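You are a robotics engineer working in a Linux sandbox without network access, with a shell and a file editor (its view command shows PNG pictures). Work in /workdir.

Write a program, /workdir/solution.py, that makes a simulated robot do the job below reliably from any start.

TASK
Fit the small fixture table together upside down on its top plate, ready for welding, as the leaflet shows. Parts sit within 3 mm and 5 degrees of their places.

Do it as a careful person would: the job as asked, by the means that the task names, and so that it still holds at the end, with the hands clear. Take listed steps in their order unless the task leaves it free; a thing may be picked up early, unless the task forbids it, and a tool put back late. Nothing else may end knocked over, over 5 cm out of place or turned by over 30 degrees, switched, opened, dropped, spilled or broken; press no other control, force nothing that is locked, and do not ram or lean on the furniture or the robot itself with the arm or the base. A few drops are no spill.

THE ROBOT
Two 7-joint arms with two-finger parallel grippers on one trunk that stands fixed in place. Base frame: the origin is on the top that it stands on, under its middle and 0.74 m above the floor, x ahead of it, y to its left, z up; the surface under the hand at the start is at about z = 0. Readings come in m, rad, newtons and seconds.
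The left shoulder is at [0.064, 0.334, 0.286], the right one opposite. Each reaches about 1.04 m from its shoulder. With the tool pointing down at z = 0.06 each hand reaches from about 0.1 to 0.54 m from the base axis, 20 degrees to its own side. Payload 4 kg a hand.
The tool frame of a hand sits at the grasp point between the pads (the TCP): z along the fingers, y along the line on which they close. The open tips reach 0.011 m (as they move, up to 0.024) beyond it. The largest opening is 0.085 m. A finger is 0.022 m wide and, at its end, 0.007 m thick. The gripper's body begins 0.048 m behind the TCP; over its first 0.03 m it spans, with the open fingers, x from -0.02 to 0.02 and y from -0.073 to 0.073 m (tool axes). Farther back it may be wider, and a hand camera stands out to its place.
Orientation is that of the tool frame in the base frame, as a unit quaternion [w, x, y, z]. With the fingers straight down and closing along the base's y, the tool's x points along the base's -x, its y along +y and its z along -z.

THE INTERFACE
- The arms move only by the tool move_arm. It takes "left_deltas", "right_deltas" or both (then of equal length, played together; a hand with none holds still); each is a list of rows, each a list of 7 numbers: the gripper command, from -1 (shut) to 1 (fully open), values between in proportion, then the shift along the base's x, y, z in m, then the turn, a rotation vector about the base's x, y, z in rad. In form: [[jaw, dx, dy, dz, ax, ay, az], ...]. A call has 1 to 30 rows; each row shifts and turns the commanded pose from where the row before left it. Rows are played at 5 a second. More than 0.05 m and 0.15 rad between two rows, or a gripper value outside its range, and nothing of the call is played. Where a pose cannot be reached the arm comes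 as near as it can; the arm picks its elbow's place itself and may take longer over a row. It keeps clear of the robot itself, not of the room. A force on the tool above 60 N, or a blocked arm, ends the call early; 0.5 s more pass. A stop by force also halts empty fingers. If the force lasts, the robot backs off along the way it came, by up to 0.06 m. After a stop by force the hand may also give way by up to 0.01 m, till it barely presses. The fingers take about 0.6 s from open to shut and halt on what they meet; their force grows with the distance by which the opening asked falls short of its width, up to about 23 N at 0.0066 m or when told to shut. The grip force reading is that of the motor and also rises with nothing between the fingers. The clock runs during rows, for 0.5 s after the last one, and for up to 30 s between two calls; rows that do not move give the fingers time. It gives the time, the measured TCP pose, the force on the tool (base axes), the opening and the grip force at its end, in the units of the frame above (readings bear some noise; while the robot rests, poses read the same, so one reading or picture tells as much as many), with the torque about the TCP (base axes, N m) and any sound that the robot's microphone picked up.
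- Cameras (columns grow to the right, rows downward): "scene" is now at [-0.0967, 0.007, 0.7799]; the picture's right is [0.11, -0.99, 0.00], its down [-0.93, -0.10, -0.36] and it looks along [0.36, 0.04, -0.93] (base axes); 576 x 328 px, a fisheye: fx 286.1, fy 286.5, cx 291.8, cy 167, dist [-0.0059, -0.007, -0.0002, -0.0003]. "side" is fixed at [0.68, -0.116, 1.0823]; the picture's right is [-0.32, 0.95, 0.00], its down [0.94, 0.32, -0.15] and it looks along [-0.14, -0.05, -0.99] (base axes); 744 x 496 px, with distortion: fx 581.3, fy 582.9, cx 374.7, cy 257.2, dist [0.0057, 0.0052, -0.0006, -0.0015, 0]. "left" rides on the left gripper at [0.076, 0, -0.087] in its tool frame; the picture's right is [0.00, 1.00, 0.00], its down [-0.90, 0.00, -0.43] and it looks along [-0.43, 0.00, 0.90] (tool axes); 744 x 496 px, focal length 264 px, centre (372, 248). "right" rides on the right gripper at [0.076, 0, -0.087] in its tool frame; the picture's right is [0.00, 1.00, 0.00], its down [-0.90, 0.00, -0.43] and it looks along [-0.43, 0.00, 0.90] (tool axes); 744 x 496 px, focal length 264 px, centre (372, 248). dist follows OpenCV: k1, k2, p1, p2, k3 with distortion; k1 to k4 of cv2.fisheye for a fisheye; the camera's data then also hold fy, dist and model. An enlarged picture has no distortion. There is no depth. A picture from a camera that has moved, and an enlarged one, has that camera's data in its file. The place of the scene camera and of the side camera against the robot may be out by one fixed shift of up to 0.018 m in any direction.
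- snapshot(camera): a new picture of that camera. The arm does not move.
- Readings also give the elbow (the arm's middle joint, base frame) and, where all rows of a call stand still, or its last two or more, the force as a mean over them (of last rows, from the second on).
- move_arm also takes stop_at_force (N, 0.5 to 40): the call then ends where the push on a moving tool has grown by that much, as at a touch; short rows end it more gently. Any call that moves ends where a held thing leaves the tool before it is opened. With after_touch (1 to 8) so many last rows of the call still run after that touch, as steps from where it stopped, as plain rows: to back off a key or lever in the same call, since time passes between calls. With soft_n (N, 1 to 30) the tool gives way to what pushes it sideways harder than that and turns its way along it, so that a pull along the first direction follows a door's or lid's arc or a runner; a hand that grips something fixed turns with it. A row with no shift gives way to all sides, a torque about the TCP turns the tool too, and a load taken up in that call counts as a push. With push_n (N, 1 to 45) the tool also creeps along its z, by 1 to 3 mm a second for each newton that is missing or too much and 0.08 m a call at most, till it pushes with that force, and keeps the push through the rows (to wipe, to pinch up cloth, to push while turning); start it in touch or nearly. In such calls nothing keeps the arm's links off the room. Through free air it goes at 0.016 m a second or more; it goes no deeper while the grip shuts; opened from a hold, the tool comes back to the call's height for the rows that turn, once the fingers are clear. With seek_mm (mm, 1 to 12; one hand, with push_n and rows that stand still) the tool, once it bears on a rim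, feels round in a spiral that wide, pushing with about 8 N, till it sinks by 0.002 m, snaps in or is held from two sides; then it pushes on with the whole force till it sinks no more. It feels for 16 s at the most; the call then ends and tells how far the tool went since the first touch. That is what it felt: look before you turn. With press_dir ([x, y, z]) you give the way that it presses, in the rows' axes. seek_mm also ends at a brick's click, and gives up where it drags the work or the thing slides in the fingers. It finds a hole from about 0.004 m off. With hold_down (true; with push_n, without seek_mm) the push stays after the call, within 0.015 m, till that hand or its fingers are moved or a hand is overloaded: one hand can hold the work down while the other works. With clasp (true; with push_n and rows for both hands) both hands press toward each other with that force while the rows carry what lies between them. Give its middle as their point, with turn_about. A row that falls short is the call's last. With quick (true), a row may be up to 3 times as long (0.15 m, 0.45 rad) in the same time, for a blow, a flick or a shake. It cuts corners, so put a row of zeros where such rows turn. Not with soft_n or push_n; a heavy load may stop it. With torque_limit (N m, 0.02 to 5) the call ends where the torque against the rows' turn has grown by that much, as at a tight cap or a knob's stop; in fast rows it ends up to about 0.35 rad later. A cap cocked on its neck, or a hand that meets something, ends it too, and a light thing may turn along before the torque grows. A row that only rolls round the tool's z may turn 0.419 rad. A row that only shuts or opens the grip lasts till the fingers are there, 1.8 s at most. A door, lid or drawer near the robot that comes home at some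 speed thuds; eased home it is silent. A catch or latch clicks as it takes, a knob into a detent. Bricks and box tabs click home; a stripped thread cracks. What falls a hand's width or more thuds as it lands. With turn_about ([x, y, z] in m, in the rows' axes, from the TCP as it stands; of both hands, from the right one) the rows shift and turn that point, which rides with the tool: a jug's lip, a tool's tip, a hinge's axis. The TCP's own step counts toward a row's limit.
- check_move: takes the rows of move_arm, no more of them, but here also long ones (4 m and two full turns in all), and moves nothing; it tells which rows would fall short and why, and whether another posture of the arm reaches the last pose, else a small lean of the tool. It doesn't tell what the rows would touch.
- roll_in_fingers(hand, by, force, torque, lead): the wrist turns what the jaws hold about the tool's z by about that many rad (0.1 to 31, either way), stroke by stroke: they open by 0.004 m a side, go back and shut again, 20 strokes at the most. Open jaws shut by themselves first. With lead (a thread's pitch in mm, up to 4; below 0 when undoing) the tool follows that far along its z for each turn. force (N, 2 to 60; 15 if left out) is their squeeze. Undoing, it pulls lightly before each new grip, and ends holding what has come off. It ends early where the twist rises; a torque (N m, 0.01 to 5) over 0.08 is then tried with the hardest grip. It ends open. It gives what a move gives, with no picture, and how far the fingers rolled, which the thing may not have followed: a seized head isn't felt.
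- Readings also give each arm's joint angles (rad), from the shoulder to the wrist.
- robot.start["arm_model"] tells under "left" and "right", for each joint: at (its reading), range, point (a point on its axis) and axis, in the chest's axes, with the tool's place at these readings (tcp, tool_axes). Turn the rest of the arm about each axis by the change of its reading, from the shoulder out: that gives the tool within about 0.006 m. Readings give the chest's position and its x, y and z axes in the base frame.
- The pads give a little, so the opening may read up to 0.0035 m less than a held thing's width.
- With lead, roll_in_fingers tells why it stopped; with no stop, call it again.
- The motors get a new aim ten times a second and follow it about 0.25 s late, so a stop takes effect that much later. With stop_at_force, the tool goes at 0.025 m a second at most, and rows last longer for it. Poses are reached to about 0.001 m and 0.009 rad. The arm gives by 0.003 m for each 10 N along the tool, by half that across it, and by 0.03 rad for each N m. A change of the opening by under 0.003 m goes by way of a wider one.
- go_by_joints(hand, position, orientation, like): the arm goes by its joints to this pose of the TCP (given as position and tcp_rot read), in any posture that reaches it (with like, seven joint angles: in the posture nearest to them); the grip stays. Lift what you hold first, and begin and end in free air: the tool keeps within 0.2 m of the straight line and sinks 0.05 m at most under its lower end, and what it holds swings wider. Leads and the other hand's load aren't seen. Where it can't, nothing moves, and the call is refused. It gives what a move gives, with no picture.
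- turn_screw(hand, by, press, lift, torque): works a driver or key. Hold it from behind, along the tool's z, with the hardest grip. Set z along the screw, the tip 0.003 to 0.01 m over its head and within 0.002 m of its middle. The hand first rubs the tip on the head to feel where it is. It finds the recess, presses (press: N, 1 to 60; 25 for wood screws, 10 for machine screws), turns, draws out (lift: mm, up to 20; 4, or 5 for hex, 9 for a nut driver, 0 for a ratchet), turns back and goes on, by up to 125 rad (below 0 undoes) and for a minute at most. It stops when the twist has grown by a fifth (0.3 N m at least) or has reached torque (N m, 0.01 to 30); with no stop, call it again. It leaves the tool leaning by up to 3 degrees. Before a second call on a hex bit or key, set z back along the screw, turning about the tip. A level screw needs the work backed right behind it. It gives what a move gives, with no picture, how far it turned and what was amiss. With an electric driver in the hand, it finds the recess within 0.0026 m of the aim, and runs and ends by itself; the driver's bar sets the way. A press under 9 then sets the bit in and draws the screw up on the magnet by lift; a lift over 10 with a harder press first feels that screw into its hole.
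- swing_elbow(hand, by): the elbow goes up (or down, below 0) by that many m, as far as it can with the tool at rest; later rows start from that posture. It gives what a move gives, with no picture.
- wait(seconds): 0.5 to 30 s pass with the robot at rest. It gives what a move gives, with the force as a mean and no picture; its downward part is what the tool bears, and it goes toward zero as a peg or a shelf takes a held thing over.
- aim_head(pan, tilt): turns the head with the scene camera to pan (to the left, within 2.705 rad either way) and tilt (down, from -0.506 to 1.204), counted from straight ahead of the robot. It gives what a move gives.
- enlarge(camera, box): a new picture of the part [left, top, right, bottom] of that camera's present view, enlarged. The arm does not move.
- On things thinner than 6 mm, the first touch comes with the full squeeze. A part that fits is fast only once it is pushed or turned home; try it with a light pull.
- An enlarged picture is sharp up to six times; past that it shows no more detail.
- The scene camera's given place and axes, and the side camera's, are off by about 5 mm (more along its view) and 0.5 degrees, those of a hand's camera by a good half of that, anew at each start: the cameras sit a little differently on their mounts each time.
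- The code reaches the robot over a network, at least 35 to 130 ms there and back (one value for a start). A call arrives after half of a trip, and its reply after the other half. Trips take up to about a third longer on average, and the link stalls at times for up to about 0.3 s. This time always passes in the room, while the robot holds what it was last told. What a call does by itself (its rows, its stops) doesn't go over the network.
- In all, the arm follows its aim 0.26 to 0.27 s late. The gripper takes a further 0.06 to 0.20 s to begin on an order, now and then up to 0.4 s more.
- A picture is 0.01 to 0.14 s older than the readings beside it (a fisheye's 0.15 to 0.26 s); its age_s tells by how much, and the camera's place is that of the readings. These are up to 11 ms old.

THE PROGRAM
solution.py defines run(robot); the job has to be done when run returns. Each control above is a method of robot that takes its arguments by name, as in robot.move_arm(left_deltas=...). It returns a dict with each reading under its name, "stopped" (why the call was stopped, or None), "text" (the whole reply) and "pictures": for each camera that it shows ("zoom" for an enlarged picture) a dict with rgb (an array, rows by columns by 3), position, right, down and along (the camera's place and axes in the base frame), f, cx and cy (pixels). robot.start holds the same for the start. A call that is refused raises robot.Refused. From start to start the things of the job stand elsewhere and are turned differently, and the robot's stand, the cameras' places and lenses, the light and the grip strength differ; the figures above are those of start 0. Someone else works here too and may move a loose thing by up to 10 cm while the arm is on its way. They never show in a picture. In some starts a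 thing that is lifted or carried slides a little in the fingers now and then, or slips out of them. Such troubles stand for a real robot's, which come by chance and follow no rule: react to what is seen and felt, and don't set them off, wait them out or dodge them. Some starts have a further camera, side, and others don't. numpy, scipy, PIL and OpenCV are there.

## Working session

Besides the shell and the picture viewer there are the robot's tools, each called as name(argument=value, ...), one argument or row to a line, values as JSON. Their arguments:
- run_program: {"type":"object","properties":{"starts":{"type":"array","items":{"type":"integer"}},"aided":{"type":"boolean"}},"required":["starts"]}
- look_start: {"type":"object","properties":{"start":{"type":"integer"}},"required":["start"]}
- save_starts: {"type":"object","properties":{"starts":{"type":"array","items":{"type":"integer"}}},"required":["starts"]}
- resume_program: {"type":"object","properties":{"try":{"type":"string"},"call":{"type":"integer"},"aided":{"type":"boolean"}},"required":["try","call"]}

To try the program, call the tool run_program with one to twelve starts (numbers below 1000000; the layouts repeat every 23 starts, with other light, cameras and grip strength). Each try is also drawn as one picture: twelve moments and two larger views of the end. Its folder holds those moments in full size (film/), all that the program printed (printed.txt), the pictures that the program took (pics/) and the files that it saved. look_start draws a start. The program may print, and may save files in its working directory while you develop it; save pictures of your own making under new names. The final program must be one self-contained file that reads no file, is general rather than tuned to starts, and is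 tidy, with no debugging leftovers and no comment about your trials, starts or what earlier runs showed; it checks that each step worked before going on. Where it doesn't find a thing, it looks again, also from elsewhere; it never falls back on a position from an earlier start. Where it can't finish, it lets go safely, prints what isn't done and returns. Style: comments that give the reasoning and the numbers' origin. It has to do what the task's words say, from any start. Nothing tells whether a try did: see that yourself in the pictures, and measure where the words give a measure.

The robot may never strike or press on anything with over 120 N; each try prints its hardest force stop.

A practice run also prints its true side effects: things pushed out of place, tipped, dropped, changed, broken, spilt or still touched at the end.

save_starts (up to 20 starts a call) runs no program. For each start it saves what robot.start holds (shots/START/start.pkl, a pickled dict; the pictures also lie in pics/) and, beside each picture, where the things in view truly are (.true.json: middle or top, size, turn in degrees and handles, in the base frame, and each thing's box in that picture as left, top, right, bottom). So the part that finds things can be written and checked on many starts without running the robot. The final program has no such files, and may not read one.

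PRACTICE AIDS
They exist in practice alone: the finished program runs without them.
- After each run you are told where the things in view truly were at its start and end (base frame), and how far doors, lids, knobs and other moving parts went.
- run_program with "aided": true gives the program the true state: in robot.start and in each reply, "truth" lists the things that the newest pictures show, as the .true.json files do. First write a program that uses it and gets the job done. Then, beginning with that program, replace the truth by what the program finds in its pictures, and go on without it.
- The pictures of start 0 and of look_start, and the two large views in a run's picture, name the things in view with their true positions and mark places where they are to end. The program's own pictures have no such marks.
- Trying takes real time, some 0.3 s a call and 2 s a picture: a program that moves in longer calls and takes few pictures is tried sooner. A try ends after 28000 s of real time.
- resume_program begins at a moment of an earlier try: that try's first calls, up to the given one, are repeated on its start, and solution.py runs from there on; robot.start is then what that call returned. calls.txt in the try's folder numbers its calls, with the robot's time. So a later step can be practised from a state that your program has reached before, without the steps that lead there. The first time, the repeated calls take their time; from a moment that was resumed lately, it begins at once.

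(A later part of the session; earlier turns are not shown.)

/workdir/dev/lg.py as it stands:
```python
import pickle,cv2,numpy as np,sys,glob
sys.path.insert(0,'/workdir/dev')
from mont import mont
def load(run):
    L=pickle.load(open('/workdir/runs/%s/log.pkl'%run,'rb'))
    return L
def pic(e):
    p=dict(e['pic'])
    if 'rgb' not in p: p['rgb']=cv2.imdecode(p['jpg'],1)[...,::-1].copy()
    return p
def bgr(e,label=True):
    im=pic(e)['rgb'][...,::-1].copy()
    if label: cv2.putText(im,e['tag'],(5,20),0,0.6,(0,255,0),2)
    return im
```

```bash
cd /workdir; cat /tmp/x_finger.py; cut -c1-200 runs/025_start27/printed.txt | tail -30; cat dev/ed.py dev/t_plan.py dev/t_stress.py
```

```text
def run(robot):
    np.set_printoptions(precision=2, suppress=True)
    arm, other = Arm(robot, 'left'), Arm(robot, 'right')
    other.rise_to(0.4); other.park()
    arm.rise_to(arm.pose.p[2] + 0.08)
    try: arm.park()
    except robot.Refused as e:
        print('refused', e)
        q = np.array(robot.wait(seconds=0.5)['left_joint angles']); goal = np.array([-0.15 * np.sign(arm.shoulder[1] * arm.axes[0, 2]), 0.02, 0, 1.0, 0, 0.7, 0])
        for t in (0.5, 1):
            arm.by_joints(q + t * (goal - q)); r = robot.wait(seconds=0.5); print(t, r['time'], np.array(r['left_joint angles']), q + t * (goal - q))
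    R = down(0.0)
    arm.by_joints(arm.elbow_up(Pose((0.6, 0.1, 0.33), R)))
    r = robot.check_move(left_deltas=[[1, 0.05, 0, 0, 0, 0, 0]] * 2); print(list(r), r["text"])
    r = robot.check_move(left_deltas=[[1, 0, 0, 0, 0, 0, 1.0]] * 5); print(r['text'])
    r = robot.check_move(left_deltas=[[1, 0.2, 0, 0, 0, 0, 0]] * 3); print(r['text'])
    arm.jaw = jaw_for(0.044)
    # outer face of the near comb of the long ribs' rack: y = 0.175 - 0.0945; tooth middle x = 0.7045
    face = 0.175 - 0.0945
    arm.move([Pose((0.6, 0.1, 0.15), R)])
    print('no room there' )
    x = 0.7045
    arm.move([Pose((x, face - 0.045, 0.1), R)])
    for tip in (0.015, 0.012, 0.009, 0.006, 0.003, 0.015):
        z = tip + tip_length(0.044)
        arm.move([Pose((x, face - 0.04, z), R)], step=0.01)
        arm.move([Pose((x, face - 0.02, z), R)], step=0.001, stop_at_force=3)
        p = arm.pose.p; print('above tip %.1f' % ((0.018 - p[2] + tip_length(0.044)) * 1e3), 'thick %.1f' % ((face - p[1] - arm.opening / 2) * 1e3), arm.force, arm.opening, arm.stopped and 'stop')
    arm.move([Pose((x, face - 0.045, 0.1), R)], step=0.02)
['stopped', 'text', 'left hand would fall short', 'truth', 'pictures'] left hand would fall short: row 2 (row 2: joint 4, 6 at its end (1 is at the shoulder); short by 0.037 m and 0.0 rad; no clear po
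left hand would fall short: row 4, 5 (row 4: joint 6, 7 at its end (1 is at the shoulder); short by 0.002 m and 0.838 rad; another posture of the arm reaches the last pose)
left hand would fall short: row 1, 2, 3 (row 1: joint 4, 6 at its end (1 is at the shoulder); short by 0.137 m and 0.0 rad; no clear posture reaches the last pose from here)
no room there
above tip 2.9 thick 9.0 [-0.2 -1.7 -0.4] 0.0437 stop
above tip 5.0 thick 13.9 [ 0.2 -2.1  0.2] 0.0435 stop
above tip 9.8 thick 15.7 [ 0.1 -1.2 -1.1] 0.0438 stop
above tip 11.6 thick 15.9 [-0.4 -0.7  0.3] 0.0438 stop
above tip 15.8 thick 16.2 [ 0.6 -1.6  0.5] 0.0434 stop
above tip 3.1 thick 5.8 [-0.5 -0.9 -1. ] 0.0437 stop
def sub(name,old,new,count=1):
    import glob
    path=name if '/' in name else glob.glob('/workdir/dev/s/*%s*'%name)[0]
    s=open(path).read(); assert s.count(old)>=1,(path,old); open(path,'w').write(s.replace(old,new,count))
exec(open('/workdir/dev/tv.py').read())
def P(p): return '(%.3f %.3f %.3f y%.0f t%.0f)'%(*p.p,np.degrees(bearing(p.R[:,0])),np.degrees(np.arccos(np.clip(p.R[2,2],-1,1))))
def setup(run,k=-1):
    L=load(run); e=L[k]; job=job_of(run,e); sc=job.scene
    sc.ground=[v for v in (view(x,e['corr']) for x in L if 'calibrate' in x['tag']) if v.camera.p[2]>0.3]
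    leaf=[t for t in sc.fixed if t.shape is LEAFLET]
    if leaf: job.arm.fence=leaf[0].pose@Pose((0,LEAFLET.high[1],0))
    return job,L
def play(sc,until=4,quiet=False):
    out=[]
    for n in range(30):
        idx=min(set(range(11))-set(sc.fitted))
        if idx>=until: return True,out
        c0=time.process_time(); pl=sc.next_plan(idx)
        if not pl: out.append('NO PLAN %d'%idx); quiet or print('  NO PLAN',idx,'cpu %.1f'%(time.process_time()-c0)); return False,out
        part=pl.part; fit_=np.linalg.norm(pl.goal.p-sc.place(idx).p)<0.001
        out.append(pl.grip.kind+('!' if fit_ else ''))
        quiet or print('  ',idx,part.shape.name,P(part.pose),pl.grip.kind,'cost %.1f'%pl.grip.cost,'->','PLACE' if fit_ else P(pl.goal),'cpu %.1f'%(time.process_time()-c0),flush=True)
        sc.forget(part); part.pose=pl.goal
        if fit_: sc.fitted[idx]=part
        else: sc.loose.append(part)
    return False,out
if __name__=='__main__':
  for run in sys.argv[1:]:
    job,L=setup(run); sc=job.scene; print(run,[P(p.pose) for p in sc.parts(LONG)],sc.missing(LONG))
    if sc.missing(LONG):
        v=[view(x) for x in L[-3:]]; pose=job.rough_poses(LONG,v[0],sc.plate.pose.p)[0]; job.note(job.lie_of(LONG,pose,v)[1])
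    play(sc)
exec(open('/workdir/dev/t_plan.py').read().split("if __name__")[0])
import copy
def drop(sc,part,xy,yaw,side):
    """Quasi-static rest of a part dropped flat from above."""
    part.pose=level((*xy,0.2),yaw)@rolled(side*np.pi/2)
    for it in range(4):
        shape,pose=part.shape,part.pose; side=np.sign(pose.R[2,1])
        face=np.array([(x,-side*shape.high[1],z) for (x0,x1),_,(z0,z1) in shape.boxes for x in np.arange(x0+0.0002,x1,0.002) for z in np.linspace(z0+0.0002,z1-0.0002,8)])
        above=pose(face); h=above[:,2].copy(); above[:,2]=0.25
        free=np.min([o.meets(above,above*(1,1,0)) for o in sc.things(part) if o not in sc.fixed],axis=0)
        gaps=h-0.25*(1-free); terms=np.column_stack([np.ones(len(face)),face[:,0],face[:,2]])
        s=linprog([-1,0,-MIDDLE[shape]],A_ub=terms,b_ub=gaps,bounds=(None,None)).x
        if s is None or abs(s[2])>0.8 or abs(s[1])>0.5: return False
        part.pose=(pose+-s[0]*UP).nudged([0,0,0,side*s[2],0,-side*s[1]])
    return np.abs(s).max()<0.01 and abs(part.pose.R[2,1])>0.8 and all(part.gap(o)>0.003 for o in sc.fixed)
def clone(sc):
    s=copy.copy(sc); s.loose=[Thing(p.shape,p.pose) for p in sc.loose]; s.fitted={k:Thing(p.shape,p.pose) for k,p in sc.fitted.items()}; return s
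_B={}
def stages(run):
    if run in _B: return _B[run]
    job,L=setup(run); e=next(x for x in L if 'inspect' in x['tag']); j=job_of(run,e); sc=j.scene; sc.ground=job.scene.ground; j.arm.fence=job.arm.fence
    for r in sc.racks.values(): r.pose=level(at_height(r.pose.p,0),bearing(r.pose.R[:,0]))
    out={}
    while len(sc.fitted)<10:
        idx=len(sc.fitted); pl=sc.next_plan(idx); fit_=np.linalg.norm(pl.goal.p-sc.place(idx).p)<0.001
        sc.forget(pl.part)
        if fit_: out[idx]=(clone(sc),pl.part.pose,pl.goal); sc.fitted[idx]=pl.part
        else: sc.loose.append(pl.part)
        pl.part.pose=pl.goal
    _B[run]=out; return out
RUNS=['020_start%d'%k for k in (0,1,2,5,6,8,9,10,11,12)]+['017_start7','019_start22']
def case(seed,idxs=range(8)):
    rng=np.random.default_rng(seed); run=RUNS[seed%len(RUNS)]; idx=int(rng.choice(list(idxs))); base,a,b=stages(run)[idx]
    for _ in range(50):
        sc=clone(base); t=rng.uniform(0,1); part=Thing(PLACES[idx][0],a)
        ya,yb=bearing(a.R[:,0]),bearing(b.R[:,0]); dy=wrap(2*(yb-ya))/2*rng.choice([1,-1] if abs(abs(wrap(2*(yb-ya))/2)-np.pi/2)<0.1 else [1])
        xy=(a.p+t*(b.p-a.p))[:2]+rng.normal(0,0.02,2); yaw=ya+np.clip(2*t-1,0,1)*dy+rng.normal(0,0.17)
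        if drop(sc,part,xy,yaw,rng.choice([-1,1])): sc.loose.append(part); return run,idx,sc,part
    return None
def plot(sc,hl=None,extra=()):
    im=np.full((700,700,3),255,'u1'); c=sc.plate.pose.p
    def px(p): return np.int32(np.column_stack([350-(p[:,1]-c[1])*800,350-(p[:,0]-c[0])*800]))
    for t in sorted(sc.things()+list(extra),key=lambda t:t.pose.p[2]):
        col=(0,200,0) if t is hl else {'steel':(150,150,150),'red':(0,0,200),'brown':(30,80,130)}.get(t.shape.colour,(0,0,0))
        for box in t.pose(t.shape.corners).reshape(-1,8,3): cv2.polylines(im,[cv2.convexHull(px(box))],True,col,1)
    return im
if __name__=='__main__':
    lo,hi=int(sys.argv[1]),int(sys.argv[2]); bad=[]; n=0; idxs=range(8,10) if 'frames' in sys.argv else range(8)
    for seed in range(lo,hi):
        c=case(seed,idxs)
        if not c: continue
        run,idx,sc,part=c; p0=P(part.pose); n+=1; c0=time.process_time(); ok,out=play(sc,4 if idx<4 else 8 if idx<8 else 10,True)
        if not ok: bad.append(seed)
        if not ok or 'v' in sys.argv or len(out)>9: print(seed,run,idx,p0,ok,' '.join(out),'cpu %.0f'%(time.process_time()-c0),flush=True)
    print('bad',len(bad),'of',n,bad)
```

```bash
cd /workdir; cat dev/tv.py dev/brief.py; cat dev/t_case.py
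```

```text
import sys,time; sys.path.insert(0,'/workdir/dev')
from lg import *
for f in sorted(glob.glob('/workdir/dev/s/[0-8]*.py')): exec(compile(open(f).read(),f,'exec'))
np.set_printoptions(precision=2,suppress=True,linewidth=170)
SH={'long rib':LONG,'short rib':SHORT,'red leg frame':FRAME}
BY={'long rib':LONG,'short rib':SHORT,'leg frame':FRAME,'plate':PLATE,'leaflet':LEAFLET}
def view(e,corr=None):
    if corr is None: corr=e.get('corr',np.zeros(6))
    return View(pic(e),np.zeros(6) if e['cam']=='scene' else corr,None if e['cam']=='scene' else e['read'][e['cam']+'_opening'])
def known(e): return [Thing(BY[n],Pose(p,R)) for n,p,R in e['things'] if n in BY]
def tthing(t):
    return Thing(SH.get(t['name'],PLATE),level(t['centre'] if t['name'] in SH else [*t['centre'][:2],0.0025],np.radians(t['yaw'])))
def draw(v,things,others=(),z=1):
    im=np.clip(v.rgb[...,::-1],0,255).astype('u1'); im[v.clear==0]=im[v.clear==0]//2+60
    im=cv2.resize(im,None,fx=z,fy=z,interpolation=cv2.INTER_CUBIC)
    for t in things:
        point,normal,rim,_=v.outline(t,[o for o in others if o is not t],t.shape in (LONG,SHORT)); pixel,found=v.seek(t,point,normal,rim,0); u=v.project(t.pose(point))
        ok=found&(np.abs(((u-pixel)*normal).sum(1))<1)
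        for q,o in zip(u,ok): cv2.circle(im,tuple(np.int32(((q+.5)*z-.5)*16)),14,(0,255,0) if o else (255,0,255),-1,cv2.LINE_AA,4)
    return im
def diff(t,tt):
    d=tt.pose.inverse()@t.pose
    if d.R[0,0]<0: d=d@level((0,0,0),np.pi)
    return np.r_[d.p*1e3,np.degrees(rotvec(d.R))]
def calib(L):
    return next(e['corr'] for e in L if 'corr' in e and e['corr'].any())
class FakeArm(Arm):
    def __init__(s,start,side,read=None):
        class R: pass
        r=R(); r.start=start; Arm.__init__(s,r,side)
        if read: s.take(read); s.aim=s.pose
def scene_of(run,e):
    """A Scene as the program believed it at that picture."""
    n=int(run.split('start')[1]); st=pickle.load(open('/workdir/shots/%d/start.pkl'%(n if n<25 else n%23),'rb'))
    arm=FakeArm(st,e['cam'],e['read']); arm.correction=e['corr']
    T=known(e); sc=Scene(arm,T[0]); sc.fixed+=[t for t in T if t.shape is LEAFLET]
    for k,(p,R) in e['racks'].items(): sc.racks[BY[k]]=Thing(RACK[BY[k]],Pose(p,R))
    for t in T:
        if t.shape in (LONG,SHORT,FRAME):
            i=next((i for i,(p,R) in e['fitted'].items() if np.allclose(p,t.pose.p)),None)
            if i is None: sc.loose.append(t)
            else: sc.fitted[i]=t
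    return sc
def job_of(run,e):
    j=Job(None); j.scene=scene_of(run,e); j.arm=j.scene.arm; return j
def vs(th,truth):
    c=[t for t in truth if SH.get(t['name']) is th.shape]; t=min(c,key=lambda t:np.linalg.norm(t['centre']-th.pose.p)); y=np.radians(t['yaw'])
    return np.r_[turn(-y*UP)@(th.pose.p-t['centre'])*1e3,np.degrees(wrap(2*(bearing(th.pose.R[:,0])-y))/2),np.degrees(np.arccos(min(1,th.pose.R[2,2])))-t['tilt']]
import sys,re,glob,os
def brief(d):
    L=open(d+'/trace.txt').read().split('\n'); out=[]; k=0
    for l in L:
        m=re.match(r'\s*([\d.]+) c(\d+) #(\d+)\s+(.*)',l)
        if not m:
            if l.strip(): out.append('\n'+l)
            continue
        t,c,n,x=m.groups()
        if x.startswith('> advance'): out.append('| %s#%s'%(x.split()[-1],n))
        elif x.startswith('< next_plan None'): out.append('NOPLAN#'+n)
        elif x.startswith('> set_down'): out.append('aside')
        elif x.startswith('> work_in'): k=0
        elif x.startswith("move ['push_n"): k+=1
        elif x.startswith('< work_in'): out.append('w%d%s'%(k,'' if 'True' in x[:20] else 'F'))
        elif x.startswith('< caught True'): out.append('caught')
        elif x.startswith('> drag'): out.append('DRAG#'+n)
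        elif x.startswith('> put_back'): out.append('PUTBACK#'+n)
        elif x.startswith('> grip_anew'): out.append('anew')
        elif x.startswith('< doubted'): out.append('doubt')
        elif x.startswith('> find_lost'): out.append('LOST#'+n)
        elif x.startswith('< add_fallen'): out.append('fallen'+x.split()[2][0])
        elif x.startswith('< track_plate False'): out.append('NOTRACK#'+n)
        elif x.startswith('< pick False'): out.append('BLOCKED#'+n)
        elif x.startswith('< inspect False'): out.append('moved#'+n)
        elif x.startswith('< look NO'): out.append('noview#'+n)
        elif x.startswith('! advance') or x.startswith('! survey') or x.startswith('! assemble'): out.append('!!'+(x[2:90] if 'Dropped' not in x else 'drop')+'#'+n)
        elif x.startswith('MOVED') or x.startswith('REFUSED') or x.startswith('HOOK'): out.append(x[:100]+'#'+n)
        elif x.startswith('by joints') and int(n)>7: out.append('JOINTS#'+n)
        elif x.startswith('< route None'): out.append('NOROUTE#'+n)
        elif x.startswith('END'): out.append('END t%s cpu%s'%(t,c))
        elif x.startswith('Traceback'): out.append('CRASH')
    print(os.path.basename(d),' '.join(out))
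for a in sys.argv[1:]:
    for d in sorted(glob.glob('/workdir/runs/'+a+'*'),key=lambda d:(d.split('_start')[0],int(d.split('_start')[1]))): brief(d)
exec(open('/workdir/dev/t_stress.py').read().split("if __name__=='__main__':\n    lo")[0])
ims=[]
_np=Scene.next_plan
for seed in [int(a) for a in sys.argv[1:] if a.isdigit()]:
    Scene.next_plan=_np
    run,idx,sc,part=case(seed,range(8,10) if 'frames' in sys.argv else range(8)); print(seed,run,idx,P(part.pose)); a=plot(sc,part)
    cnt=[0]
    def np_(s,i):
        cnt[0]+=1
        return _np(s,i) if cnt[0]<7 else None
    Scene.next_plan=np_
    play(sc,4 if idx<4 else 8 if idx<8 else 10); im=np.vstack([a[100:600],plot(sc,part)[100:600]])[:,100:600].copy(); cv2.putText(im,str(seed),(5,25),0,0.8,(0,0,0),2); ims.append(im)
cv2.imwrite('/tmp/o.png',np.hstack(ims))
```

```bash
cd /workdir; python dev/brief.py 022_start19 020 | cut -c1-1500; grep -h "short" runs/02[0-2]*/trace.txt | grep -v "short rib" | cut -c1-230 | head -12; python - <<'P'
import pickle,glob,collections
c=collections.Counter()
for f in glob.glob('/workdir/runs/022*/hist.pkl'):
    for name,st,r in pickle.load(open(f,'rb')):
        for k in r:
            if 'short' in k or k not in ('time','stopped','text','truth') and not k.startswith(('left_','right_')): c[(name,k)]+=1
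print(c)
P
```

```text
022_start19 | 0#28 aside HOOK leg f 5/7#35 !!drop#36 LOST#37 fallenl | 0#46 w0 | 1#69 HOOK long  5/29#76 !!drop#77 LOST#78 fallenl | 1#87 aside | 1#102 HOOK long  2/30#116 !!drop#118 LOST#119 fallenl | 1#131 BLOCKED#142 | 1#142 LOST#150 fallenl moved#161 | 1#161 JOINTS#164 LOST#173 fallenl moved#183 | 1#183 DRAG#189 | 1#195 BLOCKED#205 | 1#205 BLOCKED#216 | 1#216 DRAG#223 | 1#229 BLOCKED#235 | 1#235 BLOCKED#241 | 1#241 BLOCKED#247 | 1#247 BLOCKED#253 | 1#253 BLOCKED#259 | 1#259 BLOCKED#265 | 1#265 BLOCKED#271 | 1#271 BLOCKED#277 | 1#277 BLOCKED#283 | 1#283 BLOCKED#289 | 1#289 BLOCKED#295 | 1#295 BLOCKED#301 | 1#301 BLOCKED#307 | 1#307 BLOCKED#313 | 1#313 BLOCKED#319 | 1#319 BLOCKED#325 | 1#325 BLOCKED#331 | 1#331 BLOCKED#337 | 1#337 BLOCKED#343 | 1#343 BLOCKED#349 | 1#349 BLOCKED#355 | 1#355 BLOCKED#361 | 1#361 BLOCKED#367 | 1#367 BLOCKED#373 | 1#373 BLOCKED#379 | 1#379 BLOCKED#385 | 1#385 BLOCKED#391 | 1#391 BLOCKED#397 | 1#397 BLOCKED#403 | 1#403 BLOCKED#409 | 1#409 BLOCKED#415 | 1#415 BLOCKED#421 | 1#421 BLOCKED#427 | 1#427 BLOCKED#433 | 1#433 BLOCKED#439 | 1#439 BLOCKED#445 | 1#445 BLOCKED#451 | 1#451 BLOCKED#457 | 1#457 BLOCKED#463 | 1#463 BLOCKED#469 | 1#469 BLOCKED#475 | 1#475 BLOCKED#481 | 1#481 BLOCKED#487 | 1#487 BLOCKED#493 | 1#493 BLOCKED#499 | 1#499 BLOCKED#505 | 1#505 BLOCKED#511 | 1#511 BLOCKED#517 !!assemble GiveUp('too many tries have failed') #517 END t985.2 cpu153
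020_start0 noview#16 | 0#25 aside | 0#36 w2 | 1#61 w2 | 2#86 !!drop#97 LOST#98 fallenT | 2#107 aside | 2#119 aside | 2#134 anew !!drop#158 LOST#159 fallenT | 2#168 DRAG#174 | 2#180 aside | 2#195 anew w1 doubt doubt LOST#240 fallenF fallenF fallenF fallenF fallenT | 0#316 anew w1 | 3#354 !!drop#362 LOST#363 fallenT | 3#373 w5 | 4#400 w0 | 5#422 !!drop#430 LOST#431 fallenT | 5#441 anew w0 | 6#474 w0 | 7#496 w0 | 8#518 w1 | 9#542 w0 END t943.9 cpu132
020_start1 | 0#30 w2 | 1#54 w2 | 2#79 w9F anew w9F w9F w9F anew w9F w9F w8 | 3#219 w0 | 4#242 caught w9 | 5#276 caught w9 | 6#310 w0 | 7#332 w0 | 8#355 w0 | 9#377 w13F anew w0 END t606.7 cpu35
020_start2 | 0#28 w0 | 1#50 !!drop#58 LOST#59 fallenT | 1#68 !!drop#81 LOST#82 JOINTS#88 fallenT | 1#94 anew w2 | 2#134 w0 | 3#156 !!drop#164 LOST#165 fallenT | 3#174 anew w0 | 4#213 caught w9 | 5#247 !!drop#255 LOST#256 fallenT | 5#267 JOINTS#270 anew w7 | 6#310 caught w9 | 7#345 w2 | 8#369 w0 | 9#391 w9F anew w2 END t701.9 cpu68
020_start5 | 0#28 aside | 0#39 aside | 0#50 w0 | 1#72 w9F anew w2 | 2#123 w1 | 3#146 w0 | 4#168 w0 | 5#190 w0 | 6#212 w1 | 7#237 w9F anew w0 | 8#286 w9F anew w9F w1 | 9#352 w0 END t543.3 cpu37
020_start6 | 0#28 w0 | 1#50 w1 | 2#73 w1 | 3#96 w1 | 4#119 w0 | 5#141 w4 | 6#168 w0 | 7#191 w0 | 8#214 w0 | 9#236 w0 END t408.8 cpu36
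020_start8 | 0#28 aside | 0#39 w0 | 1#62 w0 | 2#84 w0 | 3#107 w0 | 4#129 w0 | 5#151 w0 | 6#173 w0 | 7#195 w0 | 8#218 w0 | 9#240 w0 END t437.1 cpu35
020_start9 | 0#30 aside | 0#41 !!drop#49 LOST#50 fallenT | 0#59 w0 | 1#81 !!drop#89 LOST#90 fallenT | 1#99 aside | 1#114 w2 | 2#138 w0 | 3#161 !!advance GiveUp('no long rib can be gripped') []#161 !!assemble GiveUp('no long rib can be gripped') #161 END t310.4 cpu42
020_start10 | 0#30 caught w13 | 1#69 caught w13 | 2#109 w1 | 3#132 w0 | 4#155 w0 | 5#177 w2 | 6#202 !!drop#210 LOST#211 fallenT | 6#220 DRAG#226 | 6#232 | 6#238 DRAG#244 | 6#250 aside !!drop#263 LOST#264 fallenT | 6#274 w9F anew w9F w2 | 7#341 !!advance GiveUp('no short rib can be gripped') []#341 !!assemble GiveUp('no short rib can be gripped') #341 END t534.1 cpu49
020_start11 JOINTS#9 | 0#30 aside | 0#41 !!drop#49 LOST#50 fallenT | 0#59 aside | 0#74 w0 | 1#97 aside | 1#112 !!drop#128 LOST#129 fallenT | 1#138 DRAG#144 | 1#150 BLOCKED#160 | 1#160 aside | 1#175 anew w2 | 2#216 w1 | 3#239 w0 | 4#261 w0 | 5#283 w9F anew w5 | 6#337 w0 | 7#360 w9F anew w13F w9F w9F anew w13F w1 | 8#489 w0 | 9#512 w0 END t825.8 cpu58
020_start12 | 0#28 aside | 0#39 w2 | 1#63 w1 | 2#87 w0 | 3#109 w0 | 4#131 w0 | 5#153 w0 | 6#175 w0 | 7#198 w0 | 8#221 w18 | 9#264 w0 END t439.0 cpu33
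 409.1 c51 #239      HOOK short 7/14
 404.4 c49 #230      HOOK short 5/7
 341.1 c29 #204      HOOK short 13/15
 283.0 c33 #167      HOOK short 2/6
 327.6 c44 #189      HOOK short 2/5
 697.8 c133 #393      HOOK short 12/14
 558.2 c74 #341      HOOK short 14/16
 322.7 c33 #194      HOOK short 4/7
 457.7 c54 #266      HOOK short 6/13
 772.0 c107 #447      HOOK short 3/5
 500.1 c66 #309      HOOK short 12/15
Counter({('move_arm', 'chest position'): 2009, ('move_arm', 'chest axes'): 2009, ('move_arm', 'head pan, tilt'): 2009, ('move_arm', "left joints allow a turn about the tool's z of"): 1720, ('wait', 'chest position'): 611, ('wait', 'chest axes'): 611, ('wait', 'head pan, tilt'): 611, ('snapshot', 'taken'): 611, ('move_arm', "right joints allow a turn about the tool's z of"): 289, ('move_arm', 'stopped in row 9 (left hand)'): 75, ('swing_elbow', 'chest position'): 49, ('swing_elbow', 'chest axes'): 49, ('swing_elbow', 'head pan, tilt'): 49, ('go_by_joints', 'chest position'): 31, ('go_by_joints', 'chest axes'): 31, ('go_by_joints', 'head pan, tilt'): 31, ('move_arm', 'stopped in row 3 (left hand)'): 28, ('move_arm', 'stopped in row 8 (left hand)'): 23, ('move_arm', 'stopped in row 11 (left hand)'): 16, ('aim_head', 'chest position'): 9, ('aim_head', 'chest axes'): 9, ('aim_head', 'head pan, tilt'): 9, ('enlarge', '1.39 times; it has an f, cx and cy of its own'): 9, ('move_arm', 'left hand out of reach, approached as far as the arm can'): 9, ('move_arm', 'stopped in row 8 (right hand)'): 6, ('move_arm', 'stopped in row 3 (right hand)'): 6, ('swing_elbow', 'left hand out of reach, approached as far as the arm can'): 6, ('move_arm', 'stopped in row 2 (left hand)'): 5, ('move_arm', 'stopped in row 9 (right hand)'): 4, ('move_arm', 'stopped in row 11 (right hand)'): 3, ('move_arm',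 'stopped in row 1 (left hand)'): 3, ('move_arm', 'stopped in row 1 (right hand)'): 2, ('move_arm', 'heard'): 2, ('move_arm', 'stopped in row 17 (left hand)'): 1, ('move_arm', 'stopped in row 2 (right hand)'): 1, ('move_arm', 'stopped in row 10 (left hand)'): 1, ('move_arm', 'stopped in row 7 (left hand)'): 1, ('move_arm', 'stopped in row 4 (left hand)'): 1, ('move_arm', 'stopped in row 6 (left hand)'): 1})
```

```bash
cd /workdir; python - <<'P'
import pickle,glob,collections
import numpy as np
np.set_printoptions(precision=2,suppress=True,linewidth=200)
for f in sorted(glob.glob('/workdir/runs/02[0-2]*/hist.pkl')):
    H=pickle.load(open(f,'rb'))
    for n,(name,st,r) in enumerate(H):
        for k in r:
            if 'out of reach' in k and name=='move_arm':
                h=k.split()[0]
                print(f.split('/')[3],n+1,name,'/'.join(st[-3:]),str(r[k])[:130],np.array(r[h+'_joint angles']))
P
```

```text
020_start2 86 move_arm both_sides/look/travel row 13 (row 13: joint 7 at its end (1 is at the shoulder); short by 0.006 m and 0.087 rad) [ 0.42  1.14  1.29  0.47  1.98 -1.87 -3.06]
020_start2 268 move_arm both_sides/look/travel row 2 (row 2: the arm would meet the robot's body; short by 0.012 m and 0.052 rad) [ 2.38  1.03  2.24  2.39  2.37 -1.27 -2.91]
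021_start10 473 move_arm both_sides/look/travel row 6 (row 6: joint 1 at its end (1 is at the shoulder); short by 0.017 m and 0.087 rad) [-3.06 -1.16 -1.72  1.06 -1.42  1.96  2.39]
021_start10 474 move_arm both_sides/look/travel row 3 (row 3: joint 1, 6 at its end (1 is at the shoulder); short by 0.02 m and 0.0 rad) [-3.06 -1.15 -1.62  1.02 -1.47  2.05  2.36]
021_start17 375 move_arm both_sides/look/travel row 6 (row 6: joint 1, 7 at its end (1 is at the shoulder); short by 0.021 m and 0.105 rad) [-3.06 -0.63 -1.61  2.17 -0.76  1.46  3.06]
021_start23 468 move_arm inspect/look/travel row 4 (row 4: joint 4 at its end (1 is at the shoulder); short by 0.005 m and 0.087 rad) [-0.42 -1.57 -1.92  2.53 -0.56 -0.53  0.36]
021_start23 470 move_arm inspect/look/travel row 2 (row 2: joint 4 at its end (1 is at the shoulder); short by 0.007 m and 0.017 rad) [-0.42 -1.57 -1.91  2.53 -0.45 -0.52  0.3 ]
022_start13 335 move_arm both_sides/look/travel row 6 (row 6: joint 1 at its end (1 is at the shoulder); short by 0.014 m and 0.07 rad) [-3.06 -0.98 -1.64  1.74 -1.08  1.83  2.92]
022_start16 176 move_arm both_sides/look/travel row 5 (row 5: joint 5, 7 at its end (1 is at the shoulder); short by 0.007 m and 0.122 rad) [ 0.56  0.86  0.47  0.95  3.06 -1.58  3.06]
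022_start16 177 move_arm both_sides/look/travel row 4 (row 4: joint 5, 7 at its end (1 is at the shoulder); short by 0.01 m and 0.017 rad) [ 0.55  0.81  0.48  0.85  3.07 -1.71  3.06]
022_start19 124 move_arm both_sides/look/travel row 13 (row 13: joint 7 at its end (1 is at the shoulder); short by 0.004 m and 0.017 rad) [ 0.41  1.13  1.21  0.49  2.05 -1.81 -3.06]
022_start19 143 move_arm both_sides/look/travel row 13 (row 13: joint 7 at its end (1 is at the shoulder); short by 0.003 m and 0.035 rad) [ 0.41  1.18  1.45  0.44  1.81 -1.86 -3.06]
022_start19 162 move_arm inspect/look/travel row 5 (row 5: joint 7 at its end (1 is at the shoulder); short by 0.01 m and 0.122 rad) [ 0.96  1.46  2.05  1.45  1.57 -1.66 -3.06]
022_start19 163 move_arm inspect/look/travel row 1 (row 1: joint 7 at its end (1 is at the shoulder); short by 0.006 m and 0.0 rad) [ 0.98  1.4   1.99  1.44  1.65 -1.61 -3.06]
022_start29 440 move_arm advance/set_down/travel row 14 (row 14: the arm would meet the robot's body; short by 0.01 m and 0.07 rad) [-1.17 -0.62 -2.67  1.87  0.95  1.22 -0.71]
022_start29 445 move_arm withdraw/lower/let_go row 1 (row 1: the arm would meet the robot's body; short by 0.014 m and 0.0 rad) [-1.44 -0.96 -3.06  1.91  1.15  1.2  -1.21]
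```

```bash
cd /workdir; awk '{ if ($3+0==0) { n=substr($3,2)+0 } } n>=116 && n<=236' runs/022_start19/trace.txt | grep -v "picture\|> both\|> check_parts\|elbow" | cut -c1-190 | head -90
```

```text
 236.6 c50 #116    < pick True vs truth [-1.2 -7.5  4.9] yaw 0.3 tilt 55.6/56
 236.6 c50 #116    > seat (-0.0000 0.0565 0.0185 y0.0 t0) False
 236.6 c51 #116      < route legs 5 height 0.126 cpu 0.7
 236.6 c51 #116      HOOK long  2/30
 245.8 c51 #118      ! travel Dropped() 
 245.8 c51 #118     ! seat Dropped() 
 245.8 c51 #118    ! advance Dropped() [([0.817, 0.175, 0.024], -90.0, 0), ([0.774, 0.175, 0.024], -90.0, 9), ([0.765, 0.178, 0.032], -90.0, 34), ([0.45, 0.078, 0.021], 0.0, 0)]
 247.0 c51 #119   > find_lost [0.457 0.191 0.183]
 253.7 c51 #123    < track_plate True 0.95 1.00 0.88 plate@(0.4496 0.1351 0.0025 y0.0 t0) vs truth [ 0.4 -0.1 -0.5] yaw 0.0 tilt 0.0/0
 253.7 c51 #123    > add_fallen long rib . [0.457 0.191 0.000]
 253.7 c52 #123     < rough_poses x1 
 257.8 c52 #124          move [] pos-aim [-2.2  0.5  2.3] z 219.2 F [ 0.7 -0.4  0.5] o 85.1  ['left hand out of reach, approached as far as the arm can: row 13 (row 13: joint 7 at its e']
 265.4 c62 #131     < lie_of 0.76 long rib@(0.7657 0.1780 0.0323 y90.0 t37) vs truth [0.  0.7 0.3] yaw -0.0 tilt 36.8/34 cpu 10.6
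 265.4 c62 #131     < note long rib@(0.7657 0.1780 0.0323 y90.0 t37) loose
 265.4 c62 #131    < add_fallen long rib@(0.7657 0.1780 0.0323 y90.0 t37) cpu 11.2
 265.4 c63 #131    < next_plan PLAN long rib@(0.7657 0.1780 0.0323 y90.0 t37) [top cost 7.00 tool-tilt 3 roll 3] goal (0.4496 0.1916 0.0210 y0.0 t0) cpu 0.0
 265.4 c63 #131   > advance PLAN long rib@(0.7657 0.1780 0.0323 y90.0 t37) [top cost 7.00 tool-tilt 3 roll 3] goal (0.4496 0.1916 0.0210 y0.0 t0) 1
 265.4 c63 #131    > inspect PLAN long rib@(0.7657 0.1780 0.0323 y90.0 t37) [top cost 7.00 tool-tilt 3 roll 3] goal (0.4496 0.1916 0.0210 y0.0 t0)
 286.3 c66 #139     < measure_anew True long rib@(0.7648 0.1782 0.0329 y90.2 t26) vs truth [-0.2 -0.2  0.9] yaw 0.2 tilt 26.2/34
 286.3 c66 #139    < inspect True cpu 3.1
 286.3 c66 #139    > pick long rib@(0.7648 0.1782 0.0329 y90.2 t26) [top cost 5.00 tool-tilt 2 roll 2]
 295.0 c66 #141       move ['stop_at_force'] pos-aim [-0.5 -4.  13.1] z 67.0 F [0.5 0.4 1.3] o 26.9 stopped in row 9 (left hand): the force  
 296.3 c66 #142    < pick False None
 296.3 c66 #142    < next_plan PLAN long rib@(0.7648 0.1782 0.0329 y90.2 t26) [top cost 5.00 tool-tilt 2 roll 2] goal (0.4496 0.1916 0.0210 y0.0 t0) cpu 0.1
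 296.3 c66 #142   > advance PLAN long rib@(0.7648 0.1782 0.0329 y90.2 t26) [top cost 5.00 tool-tilt 2 roll 2] goal (0.4496 0.1916 0.0210 y0.0 t0) 1
 296.3 c66 #142    > inspect PLAN long rib@(0.7648 0.1782 0.0329 y90.2 t26) [top cost 5.00 tool-tilt 2 roll 2] goal (0.4496 0.1916 0.0210 y0.0 t0)
 300.2 c66 #143          move [] pos-aim [ 0.4 -0.9 -2.1] z 221.7 F [ 0.8 -0.3 -0.4] o 85.0  ['left hand out of reach, approached as far as the arm can: row 13 (row 13: joint 7 at its e']
 308.6 c69 #150     < measure_anew False long rib@(0.7664 0.1752 0.0269 y90.0 t34) vs truth [-0.2 -7.6  2.9] yaw 0.0 tilt 33.5/9
 308.6 c69 #150     > find_lost [0.765 0.178 0.033]
 316.1 c69 #153      < track_plate True 0.92 0.95 0.86 plate@(0.4491 0.1349 0.0024 y0.0 t0) vs truth [ 0.9  0.1 -0.6] yaw 0.0 tilt 0.0/0
 316.1 c69 #153      > add_fallen long rib . [0.765 0.178 0.000]
 316.1 c69 #153       < rough_poses x3 
 329.5 c78 #161       < lie_of 0.96 long rib@(0.7756 0.1753 0.0234 y90.0 t4) vs truth [-0.3  1.6 -0.6] yaw 0.0 tilt 3.8/9 cpu 8.4
 329.5 c78 #161       < note long rib@(0.7756 0.1753 0.0234 y90.0 t4) loose
 329.5 c78 #161      < add_fallen long rib@(0.7756 0.1753 0.0234 y90.0 t4) cpu 9.0
 329.5 c78 #161    < inspect False cpu 12.2
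 329.5 c78 #161    < next_plan PLAN long rib@(0.7721 0.1753 0.0237 y90.0 t0) [top cost 0.40 tool-tilt 9 roll -1] goal (0.4491 0.1914 0.0209 y0.0 t0) cpu 0.2
 329.5 c78 #161   > advance PLAN long rib@(0.7721 0.1753 0.0237 y90.0 t0) [top cost 0.40 tool-tilt 9 roll -1] goal (0.4491 0.1914 0.0209 y0.0 t0) 1
 329.5 c78 #161    > inspect PLAN long rib@(0.7721 0.1753 0.0237 y90.0 t0) [top cost 0.40 tool-tilt 9 roll -1] goal (0.4491 0.1914 0.0209 y0.0 t0)
 340.8 c78 #162         move [] pos-aim [ -4.4  85.5 -20.5] z 183.2 F [ 1.4 -0.7  0.1] o 85.0  ['left hand out of reach, approached as far as the arm can: row 5 (row 5: joint 7 at its end']
 341.6 c78 #163         move [] pos-aim [  -1.2   -0.5 -135.6] z 194.4 F [-0.8  0.   0. ] o 85.0  ['left hand out of reach, approached as far as the arm can: row 1 (row 1: joint 7 at its end
 355.2 c79 #164         by joints [ 0.3  0.9  0.   0.4  0.2  1.6 -1.9] 
 357.7 c79 #167     < measure 0.00 long rib@(0.7748 0.1754 0.0237 y90.0 t6) vs truth [-0.4  0.8 -0.3] yaw -0.0 tilt 6.0/9 0.85 0.95 0.71
 365.6 c81 #173     < measure_anew False long rib@(0.7699 0.1731 0.0261 y90.8 t19) vs truth [ 1.9 -4.1  2.1] yaw 0.8 tilt 18.9/9
 365.6 c81 #173     > find_lost [0.772 0.175 0.024]
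 375.2 c81 #177      < track_plate True 0.92 0.98 0.80 plate@(0.4488 0.1347 0.0024 y0.0 t0) vs truth [ 1.2  0.3 -0.6] yaw 0.0 tilt 0.0/0
 375.2 c81 #177      > add_fallen long rib . [0.772 0.175 0.000]
 375.2 c82 #177       < rough_poses x3 
 383.6 c92 #183       < lie_of 0.94 long rib@(0.7496 0.1779 0.0200 y89.9 t90) vs truth [ 0.1 -0.4 -0. ] yaw -0.1 tilt 90.0/90 cpu 10.2
 383.6 c92 #183       < note long rib@(0.7496 0.1779 0.0200 y89.9 t90) loose
 383.6 c92 #183      < add_fallen long rib@(0.7496 0.1779 0.0200 y89.9 t90) cpu 10.8
 383.6 c92 #183    < inspect False cpu 13.9
 383.6 c93 #183    < next_plan PLAN long rib@(0.7496 0.1779 0.0200 y89.9 t90) [face cost 0.00 tool-tilt 0 roll -90] goal (0.7356 0.1779 0.0200 y-90.1 t90) cpu 0.8
 383.6 c93 #183   > advance PLAN long rib@(0.7496 0.1779 0.0200 y89.9 t90) [face cost 0.00 tool-tilt 0 roll -90] goal (0.7356 0.1779 0.0200 y-90.1 t90) 1
 383.6 c93 #183    > inspect PLAN long rib@(0.7496 0.1779 0.0200 y89.9 t90) [face cost 0.00 tool-tilt 0 roll -90] goal (0.7356 0.1779 0.0200 y-90.1 t90)
 401.5 c96 #189     < measure_anew True long rib@(0.7496 0.1782 0.0200 y89.9 t90) vs truth [-0.2 -0.4 -0. ] yaw -0.1 tilt 90.0/90
 401.5 c96 #189    < inspect True cpu 3.3
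 401.5 c96 #189    > drag long rib@(0.7496 0.1782 0.0200 y89.9 t90) [face cost 0.00 tool-tilt 0 roll -90] (0.7356 0.1779 0.0200 y-90.1 t90)
 409.7 c97 #191       move ['stop_at_force'] pos-aim [2.  2.1 7.5] z 43.0 F [0.6 0.7 0.7] o 50.5 stopped in row 11 (left hand): the force 
 410.5 c97 #192       move ['push_n'] pos-aim [ 0.  -0.3 -0.2] z 42.8 F [-2.8 -0.3  7.2] o 50.7  
 415.1 c97 #193       move ['push_n'] pos-aim [6.7 0.6 0.1] z 42.9 F [ 8.1 -0.5 13.4] o 51.0  
 417.1 c97 #194       move ['push_n'] pos-aim [ 0.7  0.6 -0.3] z 42.6 F [ 8.4  0.2 14.9] o 51.0  
 418.2 c97 #195       move [] pos-aim [ -6.3  -1.8 -43.7] z 43.9 F [ 0.1 -0.1  0. ] o 50.0 stopped in row 3 (left hand): the held t ['stopped in row 3 (left hand): the held thing left the to
 418.2 c97 #195    < next_plan PLAN long rib@(0.7356 0.1779 0.0200 y-90.1 t90) [side cost 0.00 tool-tilt 0 roll -90] goal (0.7276 0.1753 0.0200 y90.0 t90) cpu 0.1
 418.2 c97 #195   > advance PLAN long rib@(0.7356 0.1779 0.0200 y-90.1 t90) [side cost 0.00 tool-tilt 0 roll -90] goal (0.7276 0.1753 0.0200 y90.0 t90) 1
 418.2 c97 #195    > inspect PLAN long rib@(0.7356 0.1779 0.0200 y-90.1 t90) [side cost 0.00 tool-tilt 0 roll -90] goal (0.7276 0.1753 0.0200 y90.0 t90)
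 424.9 c100 #201     < measure_anew True long rib@(0.7403 0.1763 0.0200 y-90.0 t90) vs truth [-0.3  0.3 -0. ] yaw 0.0 tilt 90.0/90
 424.9 c100 #201    < inspect True cpu 3.0
 424.9 c100 #201    > pick long rib@(0.7403 0.1763 0.0200 y-90.0 t90) [side cost 0.00 tool-tilt 0 roll -90]
 434.2 c100 #203       move ['stop_at_force'] pos-aim [-2.1  1.2 25.8] z 60.3 F [-0.8  0.   0.7] o 44.0 stopped in row 8 (left hand): the force  
 436.2 c100 #205    < pick False None
 436.2 c100 #205    < next_plan PLAN long rib@(0.7403 0.1763 0.0200 y-90.0 t90) [side cost 0.00 tool-tilt 0 roll -90] goal (0.7276 0.1753 0.0200 y90.0 t90) cpu 0.1
 436.2 c100 #205   > advance PLAN long rib@(0.7403 0.1763 0.0200 y-90.0 t90) [side cost 0.00 tool-tilt 0 roll -90] goal (0.7276 0.1753 0.0200 y90.0 t90) 1
 436.2 c100 #205    > inspect PLAN long rib@(0.7403 0.1763 0.0200 y-90.0 t90) [side cost 0.00 tool-tilt 0 roll -90] goal (0.7276 0.1753 0.0200 y90.0 t90)
 447.0 c103 #212     < measure_anew True long rib@(0.7404 0.1766 0.0200 y-90.0 t90) vs truth [-0.6  0.4 -0. ] yaw -0.0 tilt 90.0/90
 447.0 c103 #212    < inspect True cpu 3.5
 447.0 c103 #212    > pick long rib@(0.7404 0.1766 0.0200 y-90.0 t90) [side cost 0.00 tool-tilt 0 roll -90]
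 457.0 c103 #214       move ['stop_at_force'] pos-aim [-0.2 -2.8 18.9] z 53.4 F [ 0.3 -1.1 -0.1] o 44.4 stopped in row 9 (left hand): the force  
 459.8 c103 #216    < pick False None
 459.8 c105 #216    < next_plan PLAN long rib@(0.7404 0.1766 0.0200 y-90.0 t90) [face cost 0.00 tool-tilt 0 roll -90] goal (0.7304 0.1766 0.0200 y-90.0 t90) cpu 2.0
 459.8 c105 #216   > advance PLAN long rib@(0.7404 0.1766 0.0200 y-90.0 t90) [face cost 0.00 tool-tilt 0 roll -90] goal (0.7304 0.1766 0.0200 y-90.0 t90) 1
 459.8 c105 #216    > inspect PLAN long rib@(0.7404 0.1766 0.0200 y-90.0 t90) [face cost 0.00 tool-tilt 0 roll -90] goal (0.7304 0.1766 0.0200 y-90.0 t90)
 471.9 c109 #223     < measure_anew True long rib@(0.7403 0.1764 0.0200 y-90.0 t90) vs truth [-0.4  0.3 -0. ] yaw 0.0 tilt 90.0/90
 471.9 c109 #223    < inspect True cpu 3.5
 471.9 c109 #223    > drag long rib@(0.7403 0.1764 0.0200 y-90.0 t90) [face cost 0.00 tool-tilt 0 roll -90] (0.7304 0.1766 0.0200 y-90.0 t90)
 481.0 c109 #225       move ['stop_at_force'] pos-aim [2.4 0.3 7.3] z 42.8 F [-0.6  1.   1.1] o 49.6 stopped in row 11 (left hand): the force 
 481.8 c109 #226       move ['push_n'] pos-aim [-0.2 -0.5 -0.1] z 42.7 F [-0.9  0.4  8.3] o 50.5  
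 485.6 c109 #227       move ['push_n'] pos-aim [ 8.   0.  -0.1] z 42.6 F [ 7.   0.1 13.9] o 51.2  
 488.1 c109 #228       move ['push_n'] pos-aim [ 0.1 -0.2 -0.4] z 42.2 F [ 8.5 -0.5 12.5] o 51.7  
 489.1 c109 #229       move [] pos-aim [ -5.9   0.4 -44. ] z 43.2 F [0.3 0.7 0.6] o 50.0 stopped in row 3 (left hand): the held t ['stopped in row 3 (left hand): the held thing left the tool
```

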